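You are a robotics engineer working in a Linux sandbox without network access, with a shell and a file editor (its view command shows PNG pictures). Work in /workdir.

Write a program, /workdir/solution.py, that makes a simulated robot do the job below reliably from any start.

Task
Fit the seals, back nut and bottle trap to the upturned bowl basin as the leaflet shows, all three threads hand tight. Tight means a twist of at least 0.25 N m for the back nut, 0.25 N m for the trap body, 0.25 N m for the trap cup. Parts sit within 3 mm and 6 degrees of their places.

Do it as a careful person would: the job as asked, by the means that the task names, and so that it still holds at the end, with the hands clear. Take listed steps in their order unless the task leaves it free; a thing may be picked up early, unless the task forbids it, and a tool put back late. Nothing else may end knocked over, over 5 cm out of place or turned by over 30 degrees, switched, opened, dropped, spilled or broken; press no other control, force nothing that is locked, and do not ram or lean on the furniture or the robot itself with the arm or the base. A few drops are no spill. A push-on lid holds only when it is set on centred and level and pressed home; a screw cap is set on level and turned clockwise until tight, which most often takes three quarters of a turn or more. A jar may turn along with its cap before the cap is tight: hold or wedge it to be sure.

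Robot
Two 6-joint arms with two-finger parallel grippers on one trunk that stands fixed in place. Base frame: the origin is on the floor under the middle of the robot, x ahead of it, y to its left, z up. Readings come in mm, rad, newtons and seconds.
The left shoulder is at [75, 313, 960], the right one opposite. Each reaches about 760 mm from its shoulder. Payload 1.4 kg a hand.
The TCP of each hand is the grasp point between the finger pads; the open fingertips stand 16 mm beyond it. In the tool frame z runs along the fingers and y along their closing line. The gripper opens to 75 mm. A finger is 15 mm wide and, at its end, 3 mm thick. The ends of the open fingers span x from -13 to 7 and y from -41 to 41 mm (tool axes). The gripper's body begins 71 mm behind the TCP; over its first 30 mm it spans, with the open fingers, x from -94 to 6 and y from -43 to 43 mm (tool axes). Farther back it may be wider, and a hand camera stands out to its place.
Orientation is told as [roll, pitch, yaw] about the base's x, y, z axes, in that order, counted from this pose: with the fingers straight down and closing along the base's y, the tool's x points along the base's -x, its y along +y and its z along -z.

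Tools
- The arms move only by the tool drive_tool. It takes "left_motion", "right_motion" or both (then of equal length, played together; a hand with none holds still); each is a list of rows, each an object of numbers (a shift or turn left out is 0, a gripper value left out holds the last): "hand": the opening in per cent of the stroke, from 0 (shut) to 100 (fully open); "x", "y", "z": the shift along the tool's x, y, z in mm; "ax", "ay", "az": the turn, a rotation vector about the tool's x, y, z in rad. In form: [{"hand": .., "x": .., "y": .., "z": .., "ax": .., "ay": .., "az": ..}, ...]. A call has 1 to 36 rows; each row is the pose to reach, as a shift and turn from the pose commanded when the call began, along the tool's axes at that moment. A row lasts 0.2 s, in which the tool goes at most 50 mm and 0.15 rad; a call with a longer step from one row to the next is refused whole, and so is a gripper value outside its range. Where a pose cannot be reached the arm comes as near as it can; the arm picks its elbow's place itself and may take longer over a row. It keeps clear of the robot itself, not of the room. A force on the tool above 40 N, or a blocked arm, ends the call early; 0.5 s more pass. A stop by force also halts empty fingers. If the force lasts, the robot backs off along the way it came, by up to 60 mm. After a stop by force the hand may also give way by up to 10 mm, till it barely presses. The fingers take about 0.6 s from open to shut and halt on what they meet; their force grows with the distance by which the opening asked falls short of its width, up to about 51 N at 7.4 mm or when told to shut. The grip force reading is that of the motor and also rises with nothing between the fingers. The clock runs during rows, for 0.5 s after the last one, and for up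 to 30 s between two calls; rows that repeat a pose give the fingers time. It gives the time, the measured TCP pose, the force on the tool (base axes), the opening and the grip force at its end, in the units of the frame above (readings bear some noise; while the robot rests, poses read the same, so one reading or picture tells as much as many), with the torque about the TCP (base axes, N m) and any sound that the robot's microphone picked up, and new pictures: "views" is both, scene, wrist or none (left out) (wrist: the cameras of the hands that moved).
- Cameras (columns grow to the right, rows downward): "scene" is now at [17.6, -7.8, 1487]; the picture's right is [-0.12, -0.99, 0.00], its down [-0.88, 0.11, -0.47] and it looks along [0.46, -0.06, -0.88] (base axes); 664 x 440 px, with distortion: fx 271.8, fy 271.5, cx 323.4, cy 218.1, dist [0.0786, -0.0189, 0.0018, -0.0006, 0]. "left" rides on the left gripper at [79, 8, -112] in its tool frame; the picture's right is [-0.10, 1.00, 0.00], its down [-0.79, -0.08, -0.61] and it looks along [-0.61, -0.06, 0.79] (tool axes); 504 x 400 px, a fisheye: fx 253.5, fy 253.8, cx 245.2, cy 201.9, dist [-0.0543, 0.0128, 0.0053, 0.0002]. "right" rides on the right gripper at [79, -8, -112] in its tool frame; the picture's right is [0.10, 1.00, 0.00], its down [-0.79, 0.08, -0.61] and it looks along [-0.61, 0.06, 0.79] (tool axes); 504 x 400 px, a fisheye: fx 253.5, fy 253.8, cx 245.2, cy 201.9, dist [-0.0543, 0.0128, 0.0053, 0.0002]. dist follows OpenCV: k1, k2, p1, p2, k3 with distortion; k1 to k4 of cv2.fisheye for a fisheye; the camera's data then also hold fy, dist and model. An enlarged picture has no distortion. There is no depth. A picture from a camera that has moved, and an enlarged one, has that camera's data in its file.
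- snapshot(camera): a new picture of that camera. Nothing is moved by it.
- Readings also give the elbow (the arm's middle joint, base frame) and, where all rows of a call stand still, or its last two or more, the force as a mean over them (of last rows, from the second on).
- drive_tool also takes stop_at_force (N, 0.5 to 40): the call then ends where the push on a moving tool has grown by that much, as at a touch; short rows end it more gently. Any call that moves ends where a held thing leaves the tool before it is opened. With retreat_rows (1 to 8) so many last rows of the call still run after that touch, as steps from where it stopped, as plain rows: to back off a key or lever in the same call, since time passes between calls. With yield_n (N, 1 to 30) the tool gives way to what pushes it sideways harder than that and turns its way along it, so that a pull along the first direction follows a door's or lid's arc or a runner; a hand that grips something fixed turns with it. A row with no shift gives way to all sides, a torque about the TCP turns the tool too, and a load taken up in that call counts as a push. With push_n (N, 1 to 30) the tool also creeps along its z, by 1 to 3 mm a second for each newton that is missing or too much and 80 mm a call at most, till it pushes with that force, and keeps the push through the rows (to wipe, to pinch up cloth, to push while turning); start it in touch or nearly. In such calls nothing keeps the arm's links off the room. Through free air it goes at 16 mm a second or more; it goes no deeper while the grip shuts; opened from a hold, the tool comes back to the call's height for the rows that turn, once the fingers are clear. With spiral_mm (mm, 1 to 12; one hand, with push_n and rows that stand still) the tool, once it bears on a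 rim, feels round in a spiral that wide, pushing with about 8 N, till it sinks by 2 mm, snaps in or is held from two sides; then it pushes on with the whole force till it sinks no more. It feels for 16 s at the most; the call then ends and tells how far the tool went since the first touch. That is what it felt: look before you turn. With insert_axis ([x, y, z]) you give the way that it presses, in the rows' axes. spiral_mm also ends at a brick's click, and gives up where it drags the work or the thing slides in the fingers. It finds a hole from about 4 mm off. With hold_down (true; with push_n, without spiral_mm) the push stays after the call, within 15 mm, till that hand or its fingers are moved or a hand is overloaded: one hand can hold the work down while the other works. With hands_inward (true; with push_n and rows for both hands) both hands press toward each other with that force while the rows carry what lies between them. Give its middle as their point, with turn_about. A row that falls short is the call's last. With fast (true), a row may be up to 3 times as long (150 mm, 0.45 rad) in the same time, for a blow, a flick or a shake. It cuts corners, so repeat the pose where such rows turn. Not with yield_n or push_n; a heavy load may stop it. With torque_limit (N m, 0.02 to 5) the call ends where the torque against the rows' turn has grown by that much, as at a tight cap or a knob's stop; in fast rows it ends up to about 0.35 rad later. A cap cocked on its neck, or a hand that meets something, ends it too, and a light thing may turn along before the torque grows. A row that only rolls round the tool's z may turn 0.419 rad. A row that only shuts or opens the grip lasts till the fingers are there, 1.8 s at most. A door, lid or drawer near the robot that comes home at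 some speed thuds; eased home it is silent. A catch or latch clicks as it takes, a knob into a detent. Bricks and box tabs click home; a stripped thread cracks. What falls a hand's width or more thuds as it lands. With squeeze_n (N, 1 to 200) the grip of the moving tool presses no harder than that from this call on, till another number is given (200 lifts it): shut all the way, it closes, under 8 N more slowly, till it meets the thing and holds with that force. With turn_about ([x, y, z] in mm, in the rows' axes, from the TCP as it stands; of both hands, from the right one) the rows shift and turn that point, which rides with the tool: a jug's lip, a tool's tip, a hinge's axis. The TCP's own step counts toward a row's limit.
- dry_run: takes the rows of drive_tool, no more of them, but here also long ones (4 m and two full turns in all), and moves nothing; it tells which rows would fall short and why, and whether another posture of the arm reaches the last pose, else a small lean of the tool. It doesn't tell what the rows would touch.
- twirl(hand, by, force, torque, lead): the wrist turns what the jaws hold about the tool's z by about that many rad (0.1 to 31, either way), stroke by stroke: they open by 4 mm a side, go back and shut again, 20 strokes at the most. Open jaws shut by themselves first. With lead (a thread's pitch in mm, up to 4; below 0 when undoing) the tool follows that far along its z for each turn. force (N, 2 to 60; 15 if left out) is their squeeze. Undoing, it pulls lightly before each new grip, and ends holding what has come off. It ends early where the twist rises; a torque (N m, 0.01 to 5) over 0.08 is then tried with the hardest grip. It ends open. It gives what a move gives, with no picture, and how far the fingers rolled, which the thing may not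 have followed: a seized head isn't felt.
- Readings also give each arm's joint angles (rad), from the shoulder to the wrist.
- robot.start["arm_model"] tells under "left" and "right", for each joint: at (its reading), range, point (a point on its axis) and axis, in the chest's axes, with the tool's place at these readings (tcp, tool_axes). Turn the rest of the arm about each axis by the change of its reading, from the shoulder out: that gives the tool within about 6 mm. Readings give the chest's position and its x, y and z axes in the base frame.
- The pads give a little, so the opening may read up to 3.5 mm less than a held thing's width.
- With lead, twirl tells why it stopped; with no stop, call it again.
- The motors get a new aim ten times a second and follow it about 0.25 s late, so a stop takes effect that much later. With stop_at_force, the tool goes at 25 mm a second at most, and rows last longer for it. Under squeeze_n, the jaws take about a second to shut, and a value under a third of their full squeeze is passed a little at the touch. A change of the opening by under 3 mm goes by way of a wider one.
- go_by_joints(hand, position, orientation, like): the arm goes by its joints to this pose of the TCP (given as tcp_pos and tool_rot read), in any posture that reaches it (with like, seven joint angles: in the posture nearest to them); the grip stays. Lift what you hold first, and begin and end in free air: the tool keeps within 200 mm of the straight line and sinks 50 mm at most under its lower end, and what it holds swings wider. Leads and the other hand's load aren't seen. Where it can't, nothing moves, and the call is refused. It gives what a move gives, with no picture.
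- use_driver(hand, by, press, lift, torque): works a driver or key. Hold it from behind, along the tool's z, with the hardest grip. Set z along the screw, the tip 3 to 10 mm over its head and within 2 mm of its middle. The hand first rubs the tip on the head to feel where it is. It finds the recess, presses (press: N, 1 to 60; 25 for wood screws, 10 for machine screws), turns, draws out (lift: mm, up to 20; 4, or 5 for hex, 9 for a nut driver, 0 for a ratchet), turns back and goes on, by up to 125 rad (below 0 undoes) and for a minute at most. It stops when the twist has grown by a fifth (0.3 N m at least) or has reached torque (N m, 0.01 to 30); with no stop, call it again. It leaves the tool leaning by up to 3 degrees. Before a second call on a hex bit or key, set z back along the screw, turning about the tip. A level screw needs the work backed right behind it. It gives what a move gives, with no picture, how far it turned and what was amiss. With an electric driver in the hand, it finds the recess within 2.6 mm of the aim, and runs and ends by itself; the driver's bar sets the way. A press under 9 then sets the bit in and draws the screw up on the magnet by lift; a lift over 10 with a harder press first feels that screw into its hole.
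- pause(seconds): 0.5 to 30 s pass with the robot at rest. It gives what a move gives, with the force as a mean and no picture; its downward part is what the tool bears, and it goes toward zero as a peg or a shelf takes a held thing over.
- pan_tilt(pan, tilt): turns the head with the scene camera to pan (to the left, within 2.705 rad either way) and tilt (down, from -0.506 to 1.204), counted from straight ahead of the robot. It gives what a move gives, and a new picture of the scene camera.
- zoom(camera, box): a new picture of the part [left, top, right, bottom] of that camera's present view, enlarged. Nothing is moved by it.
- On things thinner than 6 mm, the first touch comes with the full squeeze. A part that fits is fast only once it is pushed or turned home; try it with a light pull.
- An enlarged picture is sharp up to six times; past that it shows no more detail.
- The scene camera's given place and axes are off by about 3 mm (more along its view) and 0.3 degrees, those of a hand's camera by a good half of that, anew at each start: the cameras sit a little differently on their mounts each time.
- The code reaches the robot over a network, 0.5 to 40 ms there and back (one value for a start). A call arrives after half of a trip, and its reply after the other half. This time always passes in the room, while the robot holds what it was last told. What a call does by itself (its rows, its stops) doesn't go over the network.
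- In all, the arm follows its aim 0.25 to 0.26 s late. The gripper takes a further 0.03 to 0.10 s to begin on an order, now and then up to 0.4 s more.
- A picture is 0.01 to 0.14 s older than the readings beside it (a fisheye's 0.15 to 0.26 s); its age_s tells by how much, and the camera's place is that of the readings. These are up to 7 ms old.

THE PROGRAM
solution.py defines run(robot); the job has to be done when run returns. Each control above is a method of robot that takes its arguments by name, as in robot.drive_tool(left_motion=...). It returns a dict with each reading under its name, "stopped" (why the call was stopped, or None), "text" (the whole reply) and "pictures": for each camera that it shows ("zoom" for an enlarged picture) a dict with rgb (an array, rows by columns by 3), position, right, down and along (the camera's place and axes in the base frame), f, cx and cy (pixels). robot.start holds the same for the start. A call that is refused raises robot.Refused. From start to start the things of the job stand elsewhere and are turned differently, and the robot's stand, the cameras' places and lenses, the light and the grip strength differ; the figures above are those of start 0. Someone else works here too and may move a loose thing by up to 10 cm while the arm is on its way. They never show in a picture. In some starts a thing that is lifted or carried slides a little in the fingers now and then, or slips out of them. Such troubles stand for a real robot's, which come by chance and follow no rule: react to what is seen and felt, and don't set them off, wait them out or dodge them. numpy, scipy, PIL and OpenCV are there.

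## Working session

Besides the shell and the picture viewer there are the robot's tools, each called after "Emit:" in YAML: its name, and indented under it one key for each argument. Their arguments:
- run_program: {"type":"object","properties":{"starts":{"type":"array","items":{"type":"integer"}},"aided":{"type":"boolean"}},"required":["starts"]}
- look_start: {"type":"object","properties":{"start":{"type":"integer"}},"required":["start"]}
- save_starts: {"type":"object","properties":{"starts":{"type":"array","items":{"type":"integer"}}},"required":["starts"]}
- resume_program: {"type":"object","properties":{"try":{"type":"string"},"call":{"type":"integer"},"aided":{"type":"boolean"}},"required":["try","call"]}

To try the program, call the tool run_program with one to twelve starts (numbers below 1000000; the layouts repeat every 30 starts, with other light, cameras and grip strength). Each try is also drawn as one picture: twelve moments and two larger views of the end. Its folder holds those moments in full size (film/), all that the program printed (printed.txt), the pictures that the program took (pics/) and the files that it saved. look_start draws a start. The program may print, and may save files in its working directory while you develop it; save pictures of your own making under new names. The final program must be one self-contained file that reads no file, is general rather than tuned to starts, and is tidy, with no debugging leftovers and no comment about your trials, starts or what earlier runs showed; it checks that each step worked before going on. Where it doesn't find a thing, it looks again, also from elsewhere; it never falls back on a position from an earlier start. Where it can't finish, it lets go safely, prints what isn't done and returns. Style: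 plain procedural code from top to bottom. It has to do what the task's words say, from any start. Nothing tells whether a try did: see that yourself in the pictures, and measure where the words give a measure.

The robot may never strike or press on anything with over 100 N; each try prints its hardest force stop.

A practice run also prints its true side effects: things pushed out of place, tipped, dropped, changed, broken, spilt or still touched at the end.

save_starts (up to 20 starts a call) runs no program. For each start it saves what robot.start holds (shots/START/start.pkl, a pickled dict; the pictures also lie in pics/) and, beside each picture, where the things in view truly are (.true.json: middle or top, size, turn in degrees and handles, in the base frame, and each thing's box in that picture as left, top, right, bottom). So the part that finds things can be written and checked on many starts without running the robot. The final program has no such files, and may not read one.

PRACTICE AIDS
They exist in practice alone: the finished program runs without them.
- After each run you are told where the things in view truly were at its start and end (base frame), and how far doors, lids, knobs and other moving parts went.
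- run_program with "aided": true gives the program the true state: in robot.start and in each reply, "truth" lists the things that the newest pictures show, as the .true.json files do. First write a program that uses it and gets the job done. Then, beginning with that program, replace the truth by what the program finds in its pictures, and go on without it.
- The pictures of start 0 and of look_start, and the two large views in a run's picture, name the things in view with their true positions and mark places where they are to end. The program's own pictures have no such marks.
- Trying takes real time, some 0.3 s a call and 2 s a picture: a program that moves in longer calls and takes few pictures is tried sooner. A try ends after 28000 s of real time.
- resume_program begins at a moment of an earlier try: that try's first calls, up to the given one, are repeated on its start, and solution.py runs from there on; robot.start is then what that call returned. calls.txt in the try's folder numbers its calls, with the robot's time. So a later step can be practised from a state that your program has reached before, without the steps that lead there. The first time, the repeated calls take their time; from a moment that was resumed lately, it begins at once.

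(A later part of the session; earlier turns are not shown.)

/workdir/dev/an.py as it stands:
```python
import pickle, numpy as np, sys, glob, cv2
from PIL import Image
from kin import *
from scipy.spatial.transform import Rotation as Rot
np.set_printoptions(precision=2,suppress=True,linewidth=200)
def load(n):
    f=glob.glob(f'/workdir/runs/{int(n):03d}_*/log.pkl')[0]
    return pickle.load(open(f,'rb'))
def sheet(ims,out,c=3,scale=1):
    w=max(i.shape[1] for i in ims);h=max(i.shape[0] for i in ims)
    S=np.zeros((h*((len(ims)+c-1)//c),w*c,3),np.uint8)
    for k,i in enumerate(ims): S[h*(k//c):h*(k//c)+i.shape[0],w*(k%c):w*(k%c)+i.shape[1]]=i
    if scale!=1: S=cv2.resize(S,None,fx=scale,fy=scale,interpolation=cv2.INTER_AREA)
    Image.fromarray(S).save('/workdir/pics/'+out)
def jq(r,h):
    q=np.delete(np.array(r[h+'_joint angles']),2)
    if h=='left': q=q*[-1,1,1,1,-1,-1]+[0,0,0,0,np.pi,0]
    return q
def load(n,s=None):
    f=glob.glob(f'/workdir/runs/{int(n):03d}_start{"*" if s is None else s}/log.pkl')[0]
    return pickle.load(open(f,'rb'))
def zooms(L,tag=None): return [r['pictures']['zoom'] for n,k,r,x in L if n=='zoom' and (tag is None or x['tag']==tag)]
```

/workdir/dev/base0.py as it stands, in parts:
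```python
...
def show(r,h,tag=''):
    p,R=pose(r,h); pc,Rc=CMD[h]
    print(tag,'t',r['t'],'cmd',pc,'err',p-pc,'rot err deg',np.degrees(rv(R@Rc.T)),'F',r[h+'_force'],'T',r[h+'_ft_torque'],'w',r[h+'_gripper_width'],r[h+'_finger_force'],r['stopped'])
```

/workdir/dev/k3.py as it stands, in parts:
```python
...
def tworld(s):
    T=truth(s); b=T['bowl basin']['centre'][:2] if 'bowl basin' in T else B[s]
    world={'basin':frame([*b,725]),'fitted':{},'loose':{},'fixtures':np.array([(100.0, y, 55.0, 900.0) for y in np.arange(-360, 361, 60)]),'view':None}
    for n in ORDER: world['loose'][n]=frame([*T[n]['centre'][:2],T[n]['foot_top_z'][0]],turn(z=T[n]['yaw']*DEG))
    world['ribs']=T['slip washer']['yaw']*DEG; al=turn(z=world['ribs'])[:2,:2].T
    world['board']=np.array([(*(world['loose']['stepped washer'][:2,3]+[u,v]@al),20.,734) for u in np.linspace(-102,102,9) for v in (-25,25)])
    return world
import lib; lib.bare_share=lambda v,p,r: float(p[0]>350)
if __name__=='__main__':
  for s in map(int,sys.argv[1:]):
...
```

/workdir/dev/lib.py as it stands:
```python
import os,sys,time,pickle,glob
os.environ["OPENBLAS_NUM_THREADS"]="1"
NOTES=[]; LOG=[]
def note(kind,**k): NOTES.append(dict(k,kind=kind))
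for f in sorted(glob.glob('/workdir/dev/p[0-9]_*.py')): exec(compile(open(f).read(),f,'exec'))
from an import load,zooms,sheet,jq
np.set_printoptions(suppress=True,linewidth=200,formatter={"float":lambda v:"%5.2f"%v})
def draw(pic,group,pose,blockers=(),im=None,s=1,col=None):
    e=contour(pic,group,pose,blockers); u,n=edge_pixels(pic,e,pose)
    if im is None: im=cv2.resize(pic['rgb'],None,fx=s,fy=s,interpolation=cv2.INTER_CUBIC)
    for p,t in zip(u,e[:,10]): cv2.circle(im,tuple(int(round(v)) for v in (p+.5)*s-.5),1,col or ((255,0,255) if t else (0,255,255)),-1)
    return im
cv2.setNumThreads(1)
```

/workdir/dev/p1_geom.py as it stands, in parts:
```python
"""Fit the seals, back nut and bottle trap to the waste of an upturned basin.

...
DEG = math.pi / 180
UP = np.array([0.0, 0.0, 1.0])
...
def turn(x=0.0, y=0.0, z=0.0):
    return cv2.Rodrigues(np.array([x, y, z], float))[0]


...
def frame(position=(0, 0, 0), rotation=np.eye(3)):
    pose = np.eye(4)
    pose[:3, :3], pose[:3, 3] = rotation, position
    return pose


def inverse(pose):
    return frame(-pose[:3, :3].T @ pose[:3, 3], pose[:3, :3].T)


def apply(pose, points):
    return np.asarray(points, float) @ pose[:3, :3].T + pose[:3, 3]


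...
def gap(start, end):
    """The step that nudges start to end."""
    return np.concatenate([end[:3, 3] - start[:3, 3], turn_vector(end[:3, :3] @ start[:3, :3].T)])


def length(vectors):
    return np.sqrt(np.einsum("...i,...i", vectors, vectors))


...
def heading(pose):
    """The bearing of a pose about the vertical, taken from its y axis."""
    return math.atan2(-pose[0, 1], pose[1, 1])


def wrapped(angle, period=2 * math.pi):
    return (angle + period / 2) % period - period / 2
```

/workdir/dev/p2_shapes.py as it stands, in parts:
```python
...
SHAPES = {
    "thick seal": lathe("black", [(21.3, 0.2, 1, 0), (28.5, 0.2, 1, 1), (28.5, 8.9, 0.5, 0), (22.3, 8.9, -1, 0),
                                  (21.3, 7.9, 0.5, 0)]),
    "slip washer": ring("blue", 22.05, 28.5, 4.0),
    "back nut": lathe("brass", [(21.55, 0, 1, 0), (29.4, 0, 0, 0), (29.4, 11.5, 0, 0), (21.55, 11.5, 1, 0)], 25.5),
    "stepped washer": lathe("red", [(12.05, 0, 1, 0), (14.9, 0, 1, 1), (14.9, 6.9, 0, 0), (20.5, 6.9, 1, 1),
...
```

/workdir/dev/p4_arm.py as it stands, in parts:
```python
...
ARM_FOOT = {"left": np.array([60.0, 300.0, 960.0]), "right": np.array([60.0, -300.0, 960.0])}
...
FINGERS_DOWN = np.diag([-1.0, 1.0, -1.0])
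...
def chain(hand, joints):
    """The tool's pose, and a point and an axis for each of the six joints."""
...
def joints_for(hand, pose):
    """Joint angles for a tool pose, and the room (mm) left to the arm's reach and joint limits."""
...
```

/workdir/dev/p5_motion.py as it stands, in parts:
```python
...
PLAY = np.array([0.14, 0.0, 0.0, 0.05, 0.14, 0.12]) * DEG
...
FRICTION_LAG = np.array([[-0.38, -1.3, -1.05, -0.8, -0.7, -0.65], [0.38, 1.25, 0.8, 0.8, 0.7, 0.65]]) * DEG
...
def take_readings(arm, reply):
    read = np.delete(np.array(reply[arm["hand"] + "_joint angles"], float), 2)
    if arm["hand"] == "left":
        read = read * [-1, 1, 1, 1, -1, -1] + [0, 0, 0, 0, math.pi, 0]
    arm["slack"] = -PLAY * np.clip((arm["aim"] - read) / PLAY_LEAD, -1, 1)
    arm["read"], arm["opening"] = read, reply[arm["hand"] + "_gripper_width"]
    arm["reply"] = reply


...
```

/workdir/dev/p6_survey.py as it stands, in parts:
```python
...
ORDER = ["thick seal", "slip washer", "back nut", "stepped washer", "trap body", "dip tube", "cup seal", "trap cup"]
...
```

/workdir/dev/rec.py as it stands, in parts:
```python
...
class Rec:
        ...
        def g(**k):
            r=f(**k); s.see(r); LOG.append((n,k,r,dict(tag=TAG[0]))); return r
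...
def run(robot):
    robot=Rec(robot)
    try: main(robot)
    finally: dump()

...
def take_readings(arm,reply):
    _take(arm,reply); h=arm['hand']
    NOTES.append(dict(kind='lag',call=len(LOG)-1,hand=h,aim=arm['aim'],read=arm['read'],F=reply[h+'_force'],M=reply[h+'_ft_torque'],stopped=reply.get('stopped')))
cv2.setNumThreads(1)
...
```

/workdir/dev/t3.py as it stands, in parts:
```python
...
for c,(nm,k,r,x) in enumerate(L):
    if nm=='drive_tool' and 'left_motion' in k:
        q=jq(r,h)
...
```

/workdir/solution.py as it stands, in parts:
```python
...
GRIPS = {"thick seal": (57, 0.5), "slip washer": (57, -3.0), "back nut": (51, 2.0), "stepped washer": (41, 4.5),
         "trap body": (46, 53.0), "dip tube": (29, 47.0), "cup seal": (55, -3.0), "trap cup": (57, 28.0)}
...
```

View /workdir/runs/016_start18/film.png

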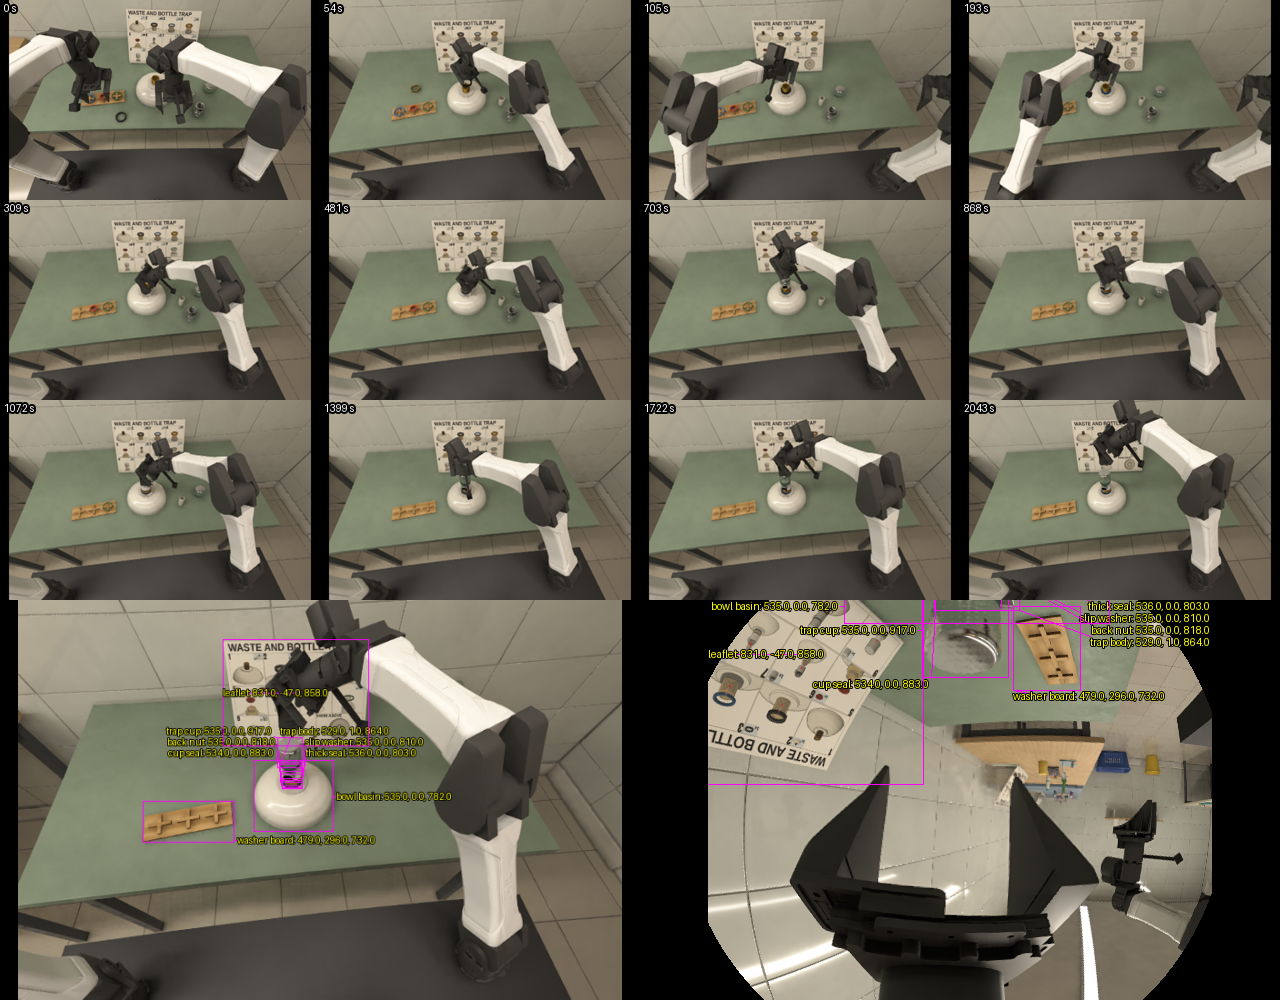

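```bash
cd /workdir/dev; grep -n PARKED old7.txt; python3 vn.py 16 18 | tr ' ' '\n' | grep -n 'cup\|trap' | tr '\n' ' ' | cut -c1-1500; python3 - <<'E'
import pickle,glob,collections,numpy as np
c=collections.Counter()
for f in glob.glob('/workdir/runs/0*/log.pkl'):
    if '017' in f: continue
    for n,k,r,x in pickle.load(open(f,'rb')):
        if r.get('stopped'): c[(n,r['stopped'][:150])]+=1
print(c)
for s in range(30):
    try: r=pickle.load(open(f'/workdir/shots/{s}/start.pkl','rb')); print(s,r['left_tcp_pos'],r['right_tcp_pos'],end='; ')
    except Exception as e: print(s,e)
E
cat q2.py
```

```text
6:PARKED = {"left": ((230, 500, 990), 30 * DEG), "right": ((230, -500, 990), -30 * DEG)}
136:88pa:trap 138:89pa:trap 140:90he:trap 143:92he:trap 146:94he:trap 148:95sn:trap 150:96fi:trap 152:97fi:trap 154:98fi:trap 157:100fi:trap 160:102fi:trap 163:104fi:trap 166:106fi:trap 169:108fi:trap 172:110fi:trap 175:112fi:trap 178:114fi:trap 181:116fi:trap 184:118fi:trap 187:120fi:trap 190:122fi:trap 193:124fi:trap 196:126fi:trap 199:128fi:trap 202:130fi:trap 205:132fi:trap 208:134fi:trap 211:136fi:trap 235:150pa:cup 237:151pa:cup 239:152he:cup 242:154he:cup 245:156he:cup 248:158he:cup 251:160he:cup 253:161sn:cup 255:162fi:cup 257:163pa:trap 259:164pa:trap 261:165he:trap 264:167he:trap 267:169he:trap 270:171he:trap 272:172sn:trap 274:173fi:trap 276:174fi:trap 278:175fi:trap 281:177fi:trap 284:179fi:trap 287:181fi:trap 290:183fi:trap 293:185fi:trap 296:187fi:trap 299:189fi:trap 302:191fi:trap 305:193fi:trap 308:195fi:trap 311:197fi:trap 314:199fi:trap 317:201fi:trap 320:203fi:trap 323:205fi:trap 326:207fi:trap 329:209fi:trap 332:211fi:trap 335:213fi:trap 338:215fi:trap 341:217fi:trap 344:219fi:trap 347:221fi:trap 350:223fi:trap 353:225fi:trap 356:227fi:trap 359:229fi:trap 362:231fi:trap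 365:233fi:trap 
Counter({('drive_tool', 'stopped in row 3 (right hand): the held thing left the tool; the commanded pose is now the measured one'): 2})
0 [234.1, 493.9, 993.0] [265.8, -69.1, 977.3]; 1 [267.0, 456.9, 973.8] [258.3, -466.3, 998.0]; 2 [286.9, 422.6, 973.0] [231.6, -499.6, 974.2]; 3 [296.6, 155.6, 975.8] [317.8, -101.9, 976.9]; 4 [256.3, 469.5, 974.3] [302.1, -139.3, 976.0]; 5 [306.5, 128.3, 976.6] [313.3, -109.4, 976.8]; 6 [286.5, 427.3, 973.5] [279.0, -183.1, 1016.9]; 7 [235.1, 491.6, 993.8] [264.1, -60.1, 976.8]; 8 [341.0, 199.8, 976.4] [318.8, -99.6, 977.0]; 9 [273.4, 447.0, 974.5] [248.6, -474.7, 1004.7]; 10 [313.2, 111.2, 978.6] [333.5, -210.6, 976.1]; 11 [314.9, 103.3, 977.0] [281.2, -180.1, 1007.8]; 12 [263.9, 460.6, 1016.3] [304.5, -133.6, 1008.3]; 13 [217.5, 509.8, 1005.8] [295.0, -404.0, 973.7]; 14 [261.5, 459.7, 973.3] [293.1, -158.2, 975.8]; 15 [308.7, 124.1, 976.9] [314.6, -106.3, 977.4]; 16 [241.4, 487.9, 1016.8] [317.0, -97.8, 977.2]; 17 [247.9, 480.4, 1011.1] [314.5, -111.7, 977.1]; 18 [323.5, 226.4, 976.2] [266.4, -56.2, 976.6]; 19 [271.8, 446.8, 973.0] [254.2, -477.4, 973.7]; 20 [262.3, 464.3, 973.4] [317.1, -103.5, 976.7]; 21 [286.3, 172.5, 1020.9] [308.8, -121.0, 977.3]; 22 [242.8, 486.1, 974.2] [267.1, -79.4, 1024.7]; 23 [295.9, 151.4, 977.2] [309.9, -119.3, 977.0]; 24 [310.3, 119.7, 977.3] [247.3, -112.8, 1029.8]; 25 [302.6, 389.2, 974.8] [321.2, -300.3, 976.5]; 26 [266.2, 453.7, 992.6] [312.8, -110.9, 977.1]; 27 [238.8, 487.7, 993.6] [281.0, -431.4, 975.3]; 28 [311.8, 239.3, 976.3] [293.4, -408.2, 973.6]; 29 [341.7, 247.4, 1004.5] [266.6, -78.6, 1024.9]; from lib import *
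class Fake:
    def __init__(s,L):
        s.w=[r for n,k,r,x in L if n=='pan_tilt'][0]; s.z=[r['pictures']['zoom'] for n,k,r,x in L if n=='zoom' and k['camera']=='scene' and x['tag']!='all']
        s.z=[z for z in s.z if np.allclose(z['along'],s.w['pictures']['scene']['along'],atol=.01)]
    def pan_tilt(s,**k): return s.w
    def zoom(s,camera,box):
        p=on_level(s.w['pictures']['scene'],(np.array(box[:2])+box[2:])/2,740)
        return {'pictures':{'zoom':min(s.z,key=lambda z:length((project(z,p)-[332,220])/[332,220]))}}
ims=[]
for r,s in [(17,68),(17,72),(17,74),(17,89),(7,0),(7,20)]:
    L=load(r,s); R=Fake(L); NOTES.clear()
    world={'fitted':{},'loose':{},'ribs':0.0,'board':np.zeros((0,4))}; t=time.time(); c=time.process_time()
    try: survey(R,world,[])
    except RuntimeError as e: print(e)
    T={}
    for n,k,r,x in L[:19]:
        for t_ in r.get('truth',[]): T[t_['name']]=t_
    print(s,round(time.time()-t),round(time.process_time()-c),[round(float(n['q']),2) for n in NOTES if n['kind']=='basin'],len([n for n in NOTES if n['kind']=='spot'])//8,round(np.degrees(world['ribs'])))
    best=[n for n in NOTES if n['kind']=='parts'][0]['best']
    print('   ',[(round(length(best[n][1][:2,3]-T[n]['centre'][:2])),round(float(best[n][0]),2)) if n in best else None for n in ORDER])
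    v=[n for n in NOTES if n['kind']=='view'][0]['view']; im=v['rgb'].copy(); im[v['small']>0]=(255,0,255); im[v['large']>0]=(0,0,255)
    for f in np.vstack([world['fixtures'],world['board']]): cv2.circle(im,tuple(project(v,[f[0],f[1],min(f[3],900) if f[3]<950 else 725]).astype(int)),2,(255,255,0),-1)
    ims.append(im)
sheet(ims,'a.png',3,1)
```

```bash
cd /workdir/dev; rm -f ../pics/a.png; python3 vn.py 16 18 163 164 165 167 171 173 174 175 177; python3 q2.py > /tmp/q2.txt 2>&1 <<< "" & sleep 1; cp ../pics/a.png ../pics/b.png; wait; cat /tmp/q2.txt
```

```text
68 15 15 [0.85] 22 -103
    [(4, 0.86), (4, 0.85), (4, 0.94), (4, 0.8), (8, 0.78), (3, 0.67), (4, 0.89), (3, 0.58)]
72 18 17 [0.87] 24 -86
    [(4, 0.93), (5, 0.81), (5, 0.94), (4, 0.84), (11, 0.82), (5, 0.72), (5, 0.87), (5, 0.67)]
74 19 18 [0.86] 25 -100
    [(8, 0.85), (7, 0.81), (8, 0.94), (7, 0.81), (9, 0.82), (7, 0.73), (7, 0.86), (7, 0.63)]
89 19 19 [0.87] 27 -46
    [(3, 0.91), (3, 0.66), (3, 0.86), (3, 0.8), (6, 0.82), (3, 0.76), (3, 0.83), (3, 0.67)]
0 12 12 [0.86] 18 -93
    [(3, 0.94), (2, 0.78), (3, 0.89), (3, 0.74), (7, 0.73), (2, 0.79), (3, 0.91), (2, 0.58)]
20 16 16 [0.83] 22 -82
    [(3, 0.92), (3, 0.74), (4, 0.92), (3, 0.73), (9, 0.76), (3, 0.78), (3, 0.87), (3, 0.53)]
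```

View /workdir/pics/b.png

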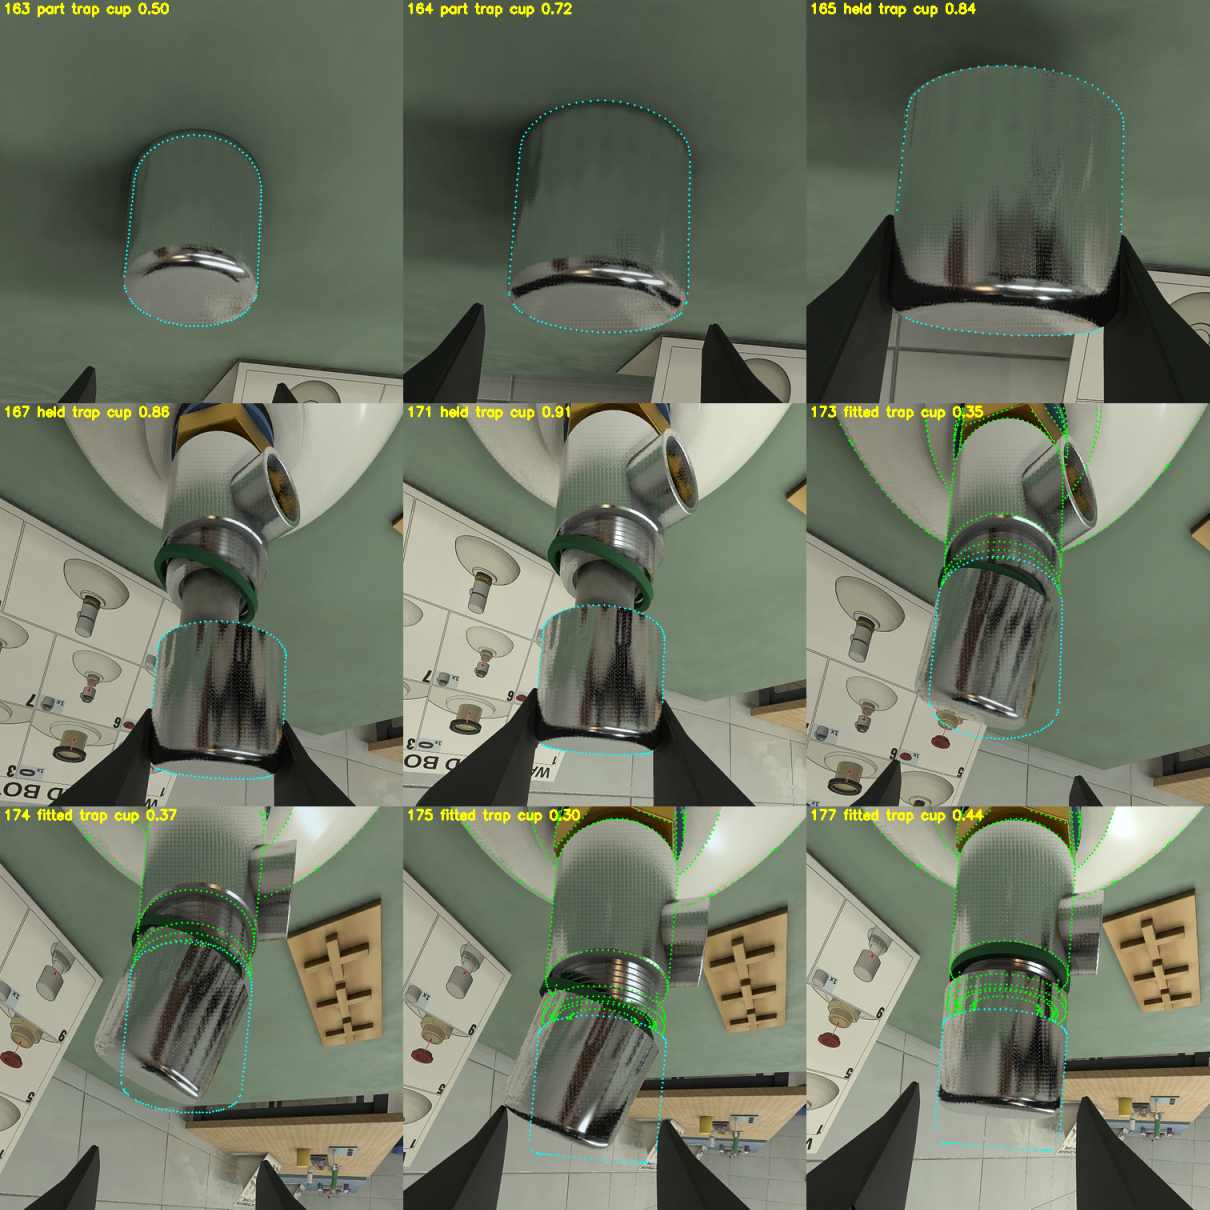

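```bash
cd /workdir/dev; cat > stub.py <<'E'
import lib,sys,k3
from lib import *
class Refused(Exception): pass
class Stub:
    Refused=Refused
    def __init__(s,k):
        s.start=pickle.load(open(f'../shots/{k}/start.pkl','rb')); s.W=k3.tworld(k); s.P={n:p.copy() for n,p in s.W['loose'].items()}
        s.q={h:jq(s.start,h) for h in ARM_FOOT}; s.aim={h:chain(h,s.q[h])[0] for h in s.q}; s.w={h:75. for h in s.q}; s.hold={h:None for h in s.q}
        s.t=0; s.n=0; s.turned={}; s.M=0; s.minroom=(99,); s.pics=0
    def tool(s,h): return chain(h,s.q[h])[0]
    def reply(s):
        r={'stopped':None,'t':s.t}; s.n+=1
        for h,q in s.q.items():
            if h=='left': q=(q-[0,0,0,0,np.pi,0])*[-1,1,1,1,-1,-1]
            r[h+'_joint angles']=np.insert(q,2,0).tolist(); r[h+'_gripper_width']=s.w[h]; r[h+'_finger_force']=0; r[h+'_ft_torque']=[0,0,s.M]
        return r
    def go_by_joints(s,hand,position,orientation,like=None):
        s.aim[hand]=frame(position,Rotation.from_euler('xyz',orientation).as_matrix()@FINGERS_DOWN); return s.reply()
    def drive_tool(s,**k):
        h='left' if 'left_motion' in k else 'right'; rows=k[h+'_motion']; base=s.aim[h]; assert 1<=len(rows)<=36; prev=base
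        for r in rows:
            a=base@frame([r['x'],r['y'],r['z']],turn(r['ax'],r['ay'],r['az'])); g=gap(prev,a); prev=a
            assert length(g[:3])<50 and length(g[3:])<.15,g
            j,room=joints_for(h,a); b=heading(s.tool(h))
            s.q[h]=np.clip(s.q[h],j-FRICTION_LAG[1],j-FRICTION_LAG[0]); s.aim[h]=a; s.t+=.2
            if room<s.minroom[0]: s.minroom=(round(room),s.n)
            if s.hold[h]:
                n,H=s.hold[h]
                if n in s.turned:
                    d=wrapped(b-heading(s.tool(h))); s.turned[n]+=d; s.P[n]=frame(apply(s.W['basin'],UP*(FITS[n][1]-min(6.9,s.turned[n]*2.3/2/np.pi))),turn(z=heading(s.P[n])-d)); s.M=.11+max(0,s.turned[n]/DEG-1080)*.04
                else: s.P[n]=s.tool(h)@H
            if r.get('hand')==0 and not s.hold[h]:
                tip=apply(s.tool(h),(7,0,16)); n=min(s.P,key=lambda n:length(s.P[n][:3,3]+UP*GRIPS[n][1]-tip)+(100*(n not in THREADED) if n in s.turned else 0))
                assert length(s.P[n][:3,3]+UP*GRIPS[n][1]-tip)<8,(n,s.P[n][:3,3]+UP*GRIPS[n][1]-tip)
                s.hold[h]=(n,inverse(s.tool(h))@s.P[n]); s.w[h]=GRIPS[n][0]-1
            if r.get('hand',0)>90:
                s.w[h]=75.
                if s.hold[h]:
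                    n=s.hold[h][0]; s.hold[h]=None
                    if n not in s.turned:
                        if length(gap(s.P[n],s.W['basin'])[:2])<5: s.P[n]=frame(apply(s.W['basin'],UP*FITS[n][1]),turn(z=heading(s.P[n]))); s.turned[n]=0
                        else: s.P[n]=frame([*s.P[n][:2,3],725],turn(z=heading(s.P[n])))
        s.t+=.5; return s.reply()
def go(k,loud):
    R=Stub(k)
    def survey(robot,world,pans):
        world.update({x:R.W[x] for x in('basin','fixtures','view','ribs','board')}); world['loose']={n:R.P[n].copy() for n in ORDER if n not in R.turned}
    def find(group,guess):
        n=[n for n in SHAPES if SHAPES[n] is group[0][0]]
        if not n: return R.W['basin'].copy() if len(group)>1 else guess
        P=R.P[n[0]]; return P@frame(rotation=turn(z=wrapped(heading(guess)-heading(P)) - (wrapped(heading(guess)-heading(P),60*DEG) if n[0]=='back nut' else 0)))
    def hp(*a): R.pics+=1; return {}
    lib.survey=survey; lib.hand_picture=hp
    lib.locate=lambda pic,group,guess,*a,**k:(find(group,guess),.8,np.eye(6)*[9,9,9,1e4,1e4,1e4])
    lib.refine=lambda pic,group,pose,*a:(find(group,pose),.8,None)
    lib.PLAY[:]=0
    S=[]; lib.say=(lambda *a:print(R.n,*a)) if loud else (lambda *a:S.append(a))
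    lib.run(R); print(k,round(R.t),R.n,R.pics,'room',R.minroom,'travel',round(min([a[-1] for a in S if a[0]=='  travel'],default=0)),[round(R.turned.get(n,0)/DEG) for n in THREADED],flush=True)
if __name__=='__main__':
    for k in sys.argv[2:]: go(int(k),sys.argv[1]=='v')
E
python3 stub.py v 0 > /tmp/s0.txt 2>&1; head -70 /tmp/s0.txt | cut -c1-150; tail -30 /tmp/s0.txt | cut -c1-150
```

```text
4 # thick seal 0.5821674474214651 left [35.00  0.00 -40.00]
4   travel left [530.77 -47.56 916.12] 1 59.0
5   fingers [ 0.00  0.00  0.00] 0.8
5   stack [ 0.00  0.00  0.00] [ 0.00  0.00  0.00] 0.8
5   travel left [531.89 -41.46 913.91] 1 51.26404164946109
6   stack [ 0.00  0.00  0.00] [ 0.00  0.00  0.00] 0.8
6   travel left [528.64 -50.00 915.26] 1 42.34606190984823
7   stack [ 0.00  0.00  0.00] [ 0.00  0.00  0.00] 0.8
7   travel left [582.11 323.00 781.02] 3 27.90000000000009
8   part thick seal [ 0.00  0.00  0.00] [ 0.00  0.00  0.00] 0.8 
9   part thick seal [ 0.00  0.00  0.00] [ 0.00  0.00  0.00] 0.8 
11   grip 56 0
12   held [ 0.00  0.00  0.00] [ 0.00  0.00  0.00] 0.8 56
12   travel left [531.26 -46.86 875.12] 8 39.999999999999886
13   stack [ 0.00  0.00  0.00] [ 0.00  0.00  0.00] 0.8
13   held [ 0.00  0.00 -0.00] [ 0.00  0.00  0.00] 0.8 56
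14   stack [-0.00  0.00  0.00] [ 0.00  0.00  0.00] 0.8
14   held [ 0.00  0.00  0.00] [ 0.00  0.00  0.00] 0.8 56
14   miss [ 0.68 -0.49  0.04] [-0.24 -0.33  0.00] 4.000000000001407
15   stack [ 0.00  0.00  0.00] [ 0.00  0.00  0.00] 0.8
15   held [-0.00 -0.00  0.00] [ 0.00  0.00  0.00] 0.8 56
15   miss [ 0.09 -0.06  0.04] [-0.15 -0.20  0.00] 4.360915863214032
15   truth 
17     sink 0.0 110.3032648721555 98.30326487215619
18     sink 0.0 98.30326487215619 86.30326487215733
19     sink 0.0 86.30326487215733 74.50000000000135
19   stack [ 0.00  0.00  0.00] [ 0.00  0.00  0.00] 0.8
19   held [ 0.00  0.00  0.00] [ 0.00  0.00  0.00] 0.8 56
19   put [-0.72  0.53 74.50] 0.6164520011322885 74.50000000000014 
21   travel left [531.26 -46.86 878.12] 5 40.48492103433182
22   stack [ 0.00  0.00  0.00] [ 0.00  0.00  0.00] 0.8
22   fitted thick seal [ 0.00  0.00 74.00] 2.2231859951722155e-16 0.8 
22 ## done fit thick seal 
22 # slip washer 0.7967208324020055 left [35.00 -48.00 -40.00]
22   travel left [466.73 301.63 791.12] 6 33.999999999999545
23   part slip washer [ 0.00  0.00  0.00] [ 0.00  0.00  0.00] 0.8 
24   part slip washer [ 0.00  0.00  0.00] [ 0.00  0.00  0.00] 0.8 
26   grip 56 0
27   held [-0.00 -0.68  0.00] [ 0.00  0.00  0.00] 0.8 56
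27   travel left [532.03 -46.65 871.56] 7 34.99999999768886
28   stack [ 0.00  0.00  0.00] [ 0.00  0.00  0.00] 0.8
28   held [-0.00  0.00  0.00] [ 0.00  0.00  0.00] 0.8 56
29   stack [ 0.00  0.00  0.00] [ 0.00  0.00  0.00] 0.8
29   held [ 0.00  0.00 -0.00] [ 0.00  0.00  0.00] 0.8 56
29   miss [ 0.68 -0.49  0.03] [-0.24 -0.33  0.00] 3.999999999999858
30   stack [ 0.00  0.00  0.00] [ 0.00  0.00  0.00] 0.8
30   held [ 0.00  0.00  0.00] [ 0.00  0.00  0.00] 0.8 56
30   miss [ 0.09 -0.06  0.04] [-0.14 -0.20  0.00] 4.364673074979265
30   truth 
32     sink 0.0 110.31432034327352 98.31432034327341
33     sink 0.0 98.31432034327341 87.55930302952757
33   stack [ 0.00  0.00  0.00] [ 0.00  0.00  0.00] 0.8
33   held [ 0.00  0.00 -0.00] [ 0.00 -0.00  0.00] 0.8 56
33   put [-0.73  0.53 87.56] 0.6132617186798016 87.55930302952716 
35   travel left [531.26 -46.86 878.12] 4 29.977827633306788
36   stack [ 0.00  0.00  0.00] [ 0.00  0.00  0.00] 0.8
36   fitted slip washer [ 0.00  0.00 83.00] 2.5027956228068025e-14 0.8 
36 ## done fit slip washer 
36 # back nut 0.8019753981722905 left [35.00 356.00 -40.00]
36   travel left [634.12 197.34 783.62] 6 26.353805695584697
37   part back nut [ 0.00  0.00  0.00] [ 0.00  0.00  0.00] 0.8 
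38   part back nut [-0.00  0.00  0.00] [ 0.00  0.00  0.00] 0.8 
40   grip 50 0
41   held [ 0.00  0.04  0.00] [ 0.00  0.00  0.00] 0.8 50
41   travel left [531.46 -47.08 877.91] 8 39.93472914959955
42   stack [ 0.00  0.00  0.00] [ 0.00  0.00  0.00] 0.8
42   held [ 0.00  0.00 -0.00] [ 0.00  0.00  0.00] 0.8 50
43   stack [ 0.00 -0.00  0.00] [ 0.00  0.00  0.00] 0.8
43   held [ 0.00 -0.00 -0.00] [ 0.00  0.00  0.00] 0.8 50
43   miss [ 0.68 -0.49  0.04] [-0.24 -0.33  0.00] 4.000000000015831
318   grip 56 0
319    turn 89.99999999999704 0.11
319    stroke 11 [70.00 -19.76 987.39] 159.69165973296037 
323   grip 56 0
324    turn 22.607610376401862 0.11
325    step 41.157224171638745 0.0 0.11 
326    step 35.08198715366709 0.0 0.11 
327    step 29.043075656357402 0.0 0.11 
328    step 23.06257074624149 0.0 0.11 
329    step 17.089673430947403 0.0 0.11 
330    step 11.153856503302162 0.0 0.11 
331    step 5.251149602359397 0.0 0.11 
332    step -0.6250168367433867 0.0 0.11 
333    step -6.483370456888835 0.0 0.11 
334    step -12.334101647688119 0.0 0.11 
335    step -18.187976819416793 0.0 0.11 
335    stroke 12 [70.00 -18.19 1075.58] 159.12823654772524 
338   stack [ 0.00  0.00  0.00] [ 0.00  0.00  0.00] 0.8
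338   fitted trap cup [ 0.00  0.00 159.13] 11.812023180583209 0.8 
339   grip 56 0
340    step 63.784657525619494 0.07182835669568703 0.11 
341    step 57.58333817115281 0.3198811308743552 0.11 
342    step 51.399029933681234 0.567253460373222 0.11 
342    stroke 13 [70.00 51.40 1094.18] 159.1 
344   stack [ 0.00  0.00  0.00] [ 0.00  0.00  0.00] 0.8
344   fitted trap cup [ 0.00  0.00 159.10] 81.39902993368122 0.8 
344 ## done tighten trap cup 
346   travel right [230.43 -500.25 1006.00] 5 33.004235379826696
All parts are seen in their seats, and all three threads were felt to be tight.
0 852 347 87 room (0, 239) travel 0 [1093, 1094, 1094]
```

```bash
cd /workdir/dev; grep -n 'travel\|#' /tmp/s0.txt | cut -c1-110 | tail -32; time (python3 stub.py q $(seq 1 2 29) > /tmp/a.txt 2>&1 & python3 stub.py q $(seq 2 2 28) > /tmp/b.txt 2>&1; wait); cat /tmp/a.txt /tmp/b.txt | grep -v '^All parts'
```

```text
155:124   travel left [531.26 -46.86 878.62] 7 35.0000000000565
168:130   travel left [531.26 -46.86 882.02] 3 39.783119268026894
171:131 ## done fit stepped washer 
172:131 # trap body 0.9911761829205172 right [30.00 10.00 30.00]
173:131   travel left [230.43 500.25 1006.00] 2 41.000000000004434
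174:132   travel right [371.96 -239.71 838.06] 1 29.000418656660006
179:137   travel right [531.28 -51.78 931.76] 8 36.10000000030243
193:144   travel right [531.45 -52.05 943.26] 1 46.523863276308475
196:145 ## done fit trap body 
197:145 # strokes trap body right [45.00 70.00 -20.00]
198:145   travel right [532.82 -55.98 942.16] 2 34.946666020210614
263:224 ## done tighten trap body 
264:224 # dip tube 0.9852412104020808 right [35.00 10.00 30.00]
265:224   travel right [510.19 -248.85 834.02] 7 38.16948956382055
270:229   travel right [530.77 -52.44 979.12] 11 41.999999999954866
284:238   travel right [530.77 -52.44 962.32] 2 28.323311205639698
287:239 ## done fit dip tube 
288:239 # cup seal 0.9808021272924866 right [35.00 52.00 30.00]
289:239   travel right [457.99 144.15 791.02] 10 29.699999999986176
294:244   travel right [531.28 -52.20 955.93] 11 30.79999999572567
309:252   travel right [530.77 -52.44 962.32] 5 37.964237431632796
312:253 ## done fit cup seal 
313:253 # trap cup 0.9244147202354716 right [35.00 -20.00 30.00]
314:253   travel right [461.41 -435.33 824.62] 9 43.29885087420371
319:258   travel right [530.77 -52.44 986.32] 12 35.79999999994027
330:264   travel right [530.77 -52.44 982.62] 3 33.54059445605594
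333:265 ## done fit trap cup 
334:265 # strokes trap cup right [50.00 70.00 -20.00]
335:265   travel right [532.35 -57.29 981.15] 2 33.80829315267965
400:344 ## done tighten trap cup 
401:346   travel right [230.43 -500.25 1006.00] 5 33.004235379826696
403:0 852 347 87 room (0, 239) travel 0 [1093, 1094, 1094]
1 826 333 88 room (0, 210) travel 28 [1094, 1094, 1094]
3 837 345 87 room (0, 239) travel 26 [1094, 1094, 1095]
5 854 346 87 room (0, 240) travel 26 [1094, 1094, 1095]
7 856 347 88 room (0, 12) travel 26 [1093, 1094, 1094]
9 833 330 90 room (0, 255) travel 27 [1094, 1094, 1093]
11 871 340 93 room (0, 260) travel 26 [1094, 1094, 1093]
13 1011 461 93 room (0, 36) travel 25 [1094, 1094, 1094]
15 850 345 86 room (0, 239) travel 26 [1093, 1094, 1094]
17 881 358 89 room (0, 252) travel 26 [1093, 1094, 1094]
19 822 332 88 room (0, 13) travel 25 [1094, 1094, 1094]
21 854 345 86 room (0, 239) travel 26 [1094, 1094, 1095]
23 838 342 86 room (0, 248) travel 26 [1094, 1094, 1095]
25 838 330 90 room (0, 46) travel 27 [1094, 1094, 1093]
27 848 345 86 room (0, 239) travel 26 [1093, 1094, 1094]
Trying to fit the slip washer: neither arm can bring it to the basin.
Trying to fit the slip washer: neither arm can bring it to the basin.
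Trying to fit the slip washer: neither arm can bring it to the basin.
Trying to fit the slip washer: neither arm can bring it to the basin.
Trying to fit the slip washer: neither arm can bring it to the basin.
Not done: fit the slip washer, fit the back nut, tighten the back nut, fit the stepped washer, fit the trap body, tighten the trap body, fit the dip tube, fit the cup seal, fit the trap cup, tighten the trap cup.
29 69 25 12 room (4, 3) travel 28 [0, 0, 0]
2 833 329 90 room (0, 248) travel 27 [1094, 1094, 1093]
4 852 346 87 room (0, 230) travel 26 [1094, 1094, 1095]
6 956 414 94 room (0, 320) travel 25 [1094, 1094, 1094]
8 962 409 91 room (0, 8) travel 28 [1094, 1095, 1095]
10 846 337 88 room (0, 214) travel 28 [1094, 1094, 1094]
12 859 347 86 room (0, 241) travel 28 [1094, 1094, 1095]
14 964 417 95 room (0, 296) travel 26 [1094, 1094, 1094]
16 893 362 89 room (1, 37) travel 26 [1094, 1094, 1095]
18 897 389 88 room (0, 177) travel 26 [1094, 1094, 1095]
20 850 345 86 room (0, 12) travel 26 [1093, 1094, 1094]
22 852 346 87 room (0, 239) travel 26 [1093, 1094, 1094]
24 843 343 86 room (0, 223) travel 26 [1094, 1094, 1095]
26 838 344 87 room (0, 238) travel 28 [1094, 1094, 1095]
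28 981 450 90 room (0, 12) travel 27 [1094, 1094, 1094]
real	8m40.412s
user	16m41.232s
sys	0m0.505s
```

Emit:
run_program:
  starts: [0,122,133,143]
  aided: true

```text
start 0: the program ran to its end; ended at 1515 s after 759 calls; force stops 0; side effects: none; picture: runs/018_start0/film.png
truly, at the start (base frame, mm): thick seal middle [587.0, 323.0, 729.0], turned 126.0 degrees; slip washer middle [470.0, 298.0, 742.0], turned -93.0 degrees; stepped washer middle [465.0, 223.0, 745.0], turned -93.0 degrees; dip tube middle [515.0, -248.0, 756.0], turned 88.0 degrees; cup seal middle [461.0, 148.0, 742.0], turned -93.0 degrees; back nut middle [639.0, 197.0, 731.0], turned 86.0 degrees; trap body middle [376.0, -239.0, 758.0], turned -27.0 degrees; trap cup middle [466.0, -437.0, 751.0], turned 5.0 degrees; bowl basin middle [535.0, -50.0, 782.0], turned -90.0 degrees; washer board middle [465.0, 223.0, 732.0], turned -93.0 degrees
truly, at the end (base frame, mm): thick seal middle [535.0, -51.0, 803.0], turned 86.0 degrees; slip washer middle [535.0, -50.0, 810.0], turned -85.0 degrees; stepped washer middle [535.0, -50.0, 837.0], turned -78.0 degrees; dip tube middle [535.0, -51.0, 892.0], turned 105.0 degrees; cup seal middle [535.0, -50.0, 883.0], turned -116.0 degrees; back nut middle [535.0, -50.0, 818.0], turned 43.0 degrees; trap body middle [537.0, -44.0, 864.0], turned -18.0 degrees; trap cup middle [535.0, -50.0, 911.0], turned 48.0 degrees
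All parts are seen in their seats, and all three threads were felt to be tight.

start 122: the program ran to its end; ended at 1387 s after 687 calls; force stops 0; side effects: none; picture: runs/018_start122/film.png
truly, at the start (base frame, mm): thick seal middle [550.0, 207.0, 729.0], turned 109.0 degrees; slip washer middle [435.0, 193.0, 742.0], turned -96.0 degrees; stepped washer middle [427.0, 118.0, 745.0], turned -96.0 degrees; dip tube middle [491.0, -416.0, 756.0], turned -31.0 degrees; cup seal middle [419.0, 43.0, 742.0], turned -96.0 degrees; back nut middle [597.0, 13.0, 731.0], turned -120.0 degrees; trap body middle [488.0, -611.0, 758.0], turned 56.0 degrees; trap cup middle [751.0, -444.0, 751.0], turned 53.0 degrees; washer board middle [427.0, 118.0, 732.0], turned -96.0 degrees
truly, at the end (base frame, mm): thick seal middle [536.0, -200.0, 803.0], turned 48.0 degrees; slip washer middle [534.0, -201.0, 810.0], turned -136.0 degrees; stepped washer middle [535.0, -201.0, 837.0], turned -135.0 degrees; dip tube middle [534.0, -201.0, 892.0], turned -13.0 degrees; cup seal middle [536.0, -200.0, 883.0], turned -128.0 degrees; back nut middle [535.0, -200.0, 818.0], turned -147.0 degrees; trap body middle [529.0, -202.0, 864.0], turned 102.0 degrees; trap cup middle [535.0, -200.0, 911.0], turned 55.0 degrees
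Trying to fit the back nut: stopped in row 12 (right hand): the held thing left the tool; the commanded pose is now the measured one.
All parts are seen in their seats, and all three threads were felt to be tight.

start 133: the program ran to its end; ended at 2459 s after 1486 calls; force stops 0; side effects: none; picture: runs/018_start133/film.png
truly, at the start (base frame, mm): thick seal middle [502.0, 477.0, 729.0], turned -97.0 degrees; slip washer middle [617.0, 346.0, 742.0], turned -123.0 degrees; stepped washer middle [576.0, 283.0, 745.0], turned -123.0 degrees; dip tube middle [483.0, -125.0, 756.0], turned -80.0 degrees; cup seal middle [535.0, 220.0, 742.0], turned -123.0 degrees; back nut middle [749.0, 221.0, 731.0], turned -75.0 degrees; trap body middle [548.0, -247.0, 758.0], turned 109.0 degrees; trap cup middle [699.0, -193.0, 751.0], turned 17.0 degrees
truly, at the end (base frame, mm): thick seal middle [632.0, 0.0, 803.0], turned -149.0 degrees; slip washer middle [632.0, 0.0, 810.0], turned -176.0 degrees; dip tube middle [631.0, -1.0, 892.0], turned -73.0 degrees; cup seal middle [633.0, 0.0, 883.0], turned -156.0 degrees; back nut middle [632.0, 0.0, 818.0], turned -130.0 degrees; trap body middle [627.0, -4.0, 864.0], turned 125.0 degrees; trap cup middle [632.0, 0.0, 911.0], turned 28.0 degrees
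Trying to fit the stepped washer: it won't go onto the stack.
All parts are seen in their seats, and all three threads were felt to be tight.

start 143: the program ran to its end; ended at 1435 s after 722 calls; force stops 0; side effects: none; picture: runs/018_start143/film.png
truly, at the start (base frame, mm): thick seal middle [504.0, 275.0, 729.0], turned 87.0 degrees; slip washer middle [381.0, 273.0, 742.0], turned -93.0 degrees; stepped washer middle [377.0, 198.0, 745.0], turned -93.0 degrees; dip tube middle [545.0, -485.0, 756.0], turned -133.0 degrees; cup seal middle [373.0, 123.0, 742.0], turned -93.0 degrees; back nut middle [633.0, 174.0, 731.0], turned 158.0 degrees; trap body middle [462.0, -308.0, 758.0], turned -76.0 degrees; trap cup middle [626.0, -298.0, 751.0], turned -127.0 degrees; washer board middle [377.0, 198.0, 732.0], turned -93.0 degrees; bowl basin middle [535.0, -100.0, 782.0], turned -90.0 degrees
truly, at the end (base frame, mm): thick seal middle [533.0, -101.0, 803.0], turned 68.0 degrees; slip washer middle [534.0, -101.0, 810.0], turned -83.0 degrees; stepped washer middle [534.0, -101.0, 837.0], turned -125.0 degrees; dip tube middle [534.0, -100.0, 892.0], turned -94.0 degrees; cup seal middle [534.0, -100.0, 883.0], turned -127.0 degrees; back nut middle [534.0, -100.0, 818.0], turned 100.0 degrees; trap body middle [540.0, -98.0, 864.0], turned -65.0 degrees; trap cup middle [534.0, -100.0, 911.0], turned -117.0 degrees; washer board middle [377.0, 198.0, 732.0], turned -93.0 degrees
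All parts are seen in their seats, and all three threads were felt to be tight.
```

```bash
cd /workdir/runs; for d in 018*; do echo $d; grep '##\|STOP\|cpu' $d/trace.txt | cut -c1-140; done
```

```text
018_start0
105s c50 n17 ## done fit thick seal T[536.0, -50.0] z74 yaw86 tilt0
174s c91 n30 ## done fit slip washer T[535.0, -50.0] z83 yaw-84 tilt0
224s c117 n43 ## done fit back nut T[535.0, -50.0] z94 yaw51 tilt0
449s c201 n56 ## done tighten back nut T[535.0, -50.0] z87 yaw42 tilt0
612s c313 n93 ## done fit stepped washer T[536.0, -51.0] z107 yaw-76 tilt0
714s c371 n110 ## done fit trap body T[536.0, -44.0] z113 yaw-9 tilt0
926s c461 n122 ## done tighten trap body T[537.0, -44.0] z106 yaw-17 tilt0
1166s c600 n172 ## done fit dip tube T[535.0, -51.0] z136 yaw105 tilt0
1242s c643 n189 ## done fit cup seal T[535.0, -50.0] z156 yaw-116 tilt0
1293s c666 n200 ## done fit trap cup T[535.0, -50.0] z167 yaw55 tilt0
1505s c756 n212 ## done tighten trap cup T[535.0, -50.0] z160 yaw48 tilt0
cpu 197
018_start122
203s c102 n25 ## done fit thick seal T[536.0, -200.0] z74 yaw49 tilt0
263s c138 n40 ## done fit slip washer T[534.0, -200.0] z83 yaw-135 tilt0
291s c151 n43 STOP stopped in row 12 (right hand): the held thing left the tool; the commanded pose is now the measured one
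291s c152 n43 ## FAILED fit back nut stopped in row 12 (right hand): the held thing left the tool; the commanded pose is now the measured on
375s c196 n56 ## done fit back nut T[535.0, -200.0] z94 yaw-140 tilt0
567s c270 n66 ## done tighten back nut T[535.0, -200.0] z87 yaw-147 tilt0
633s c311 n79 ## done fit stepped washer T[534.0, -201.0] z107 yaw-134 tilt0
697s c349 n92 ## done fit trap body T[529.0, -203.0] z113 yaw115 tilt0
883s c420 n102 ## done tighten trap body T[529.0, -202.0] z106 yaw105 tilt0
983s c484 n124 ## done fit dip tube T[534.0, -201.0] z136 yaw-11 tilt0
1038s c512 n137 ## done fit cup seal T[536.0, -200.0] z156 yaw-125 tilt0
1185s c608 n158 ## done fit trap cup T[535.0, -200.0] z167 yaw66 tilt0
1378s c684 n168 ## done tighten trap cup T[535.0, -200.0] z160 yaw55 tilt0
cpu 176
018_start133
110s c64 n19 ## done fit thick seal T[636.0, 0.0] z74 yaw-148 tilt0
166s c95 n32 ## done fit slip washer T[635.0, 1.0] z83 yaw-175 tilt0
400s c245 n66 ## done fit back nut T[635.0, 0.0] z94 yaw-121 tilt0
720s c411 n80 ## done tighten back nut T[633.0, 1.0] z87 yaw-131 tilt0
927s c566 n135 ## FAILED fit stepped washer it won't go onto the stack
1031s c622 n156 ## done fit stepped washer T[633.0, 1.0] z107 yaw-172 tilt0
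1394s c869 n211 ## done fit trap body T[628.0, -5.0] z113 yaw135 tilt0
1721s c1050 n229 ## done tighten trap body T[627.0, -4.0] z106 yaw127 tilt0
1782s c1084 n242 ## done fit dip tube T[631.0, -1.0] z136 yaw-72 tilt0
1976s c1216 n277 ## done fit cup seal T[633.0, 0.0] z156 yaw-154 tilt0
2043s c1250 n290 ## done fit trap cup T[632.0, 0.0] z167 yaw40 tilt0
2448s c1482 n310 ## done tighten trap cup T[632.0, 0.0] z160 yaw28 tilt0
cpu 233
018_start143
101s c47 n15 ## done fit thick seal T[535.0, -100.0] z74 yaw68 tilt0
168s c85 n28 ## done fit slip washer T[535.0, -100.0] z83 yaw-85 tilt0
222s c115 n41 ## done fit back nut T[535.0, -100.0] z94 yaw110 tilt0
443s c199 n54 ## done tighten back nut T[534.0, -100.0] z87 yaw100 tilt0
504s c234 n67 ## done fit stepped washer T[533.0, -100.0] z107 yaw-124 tilt0
608s c304 n86 ## done fit trap body T[539.0, -97.0] z113 yaw-55 tilt0
817s c397 n98 ## done tighten trap body T[540.0, -97.0] z106 yaw-63 tilt0
909s c452 n116 ## done fit dip tube T[534.0, -99.0] z136 yaw-92 tilt0
1113s c566 n158 ## done fit cup seal T[534.0, -100.0] z156 yaw-124 tilt0
1208s c626 n175 ## done fit trap cup T[534.0, -100.0] z167 yaw-106 tilt0
1425s c719 n187 ## done tighten trap cup T[534.0, -100.0] z160 yaw-117 tilt0
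cpu 178
```

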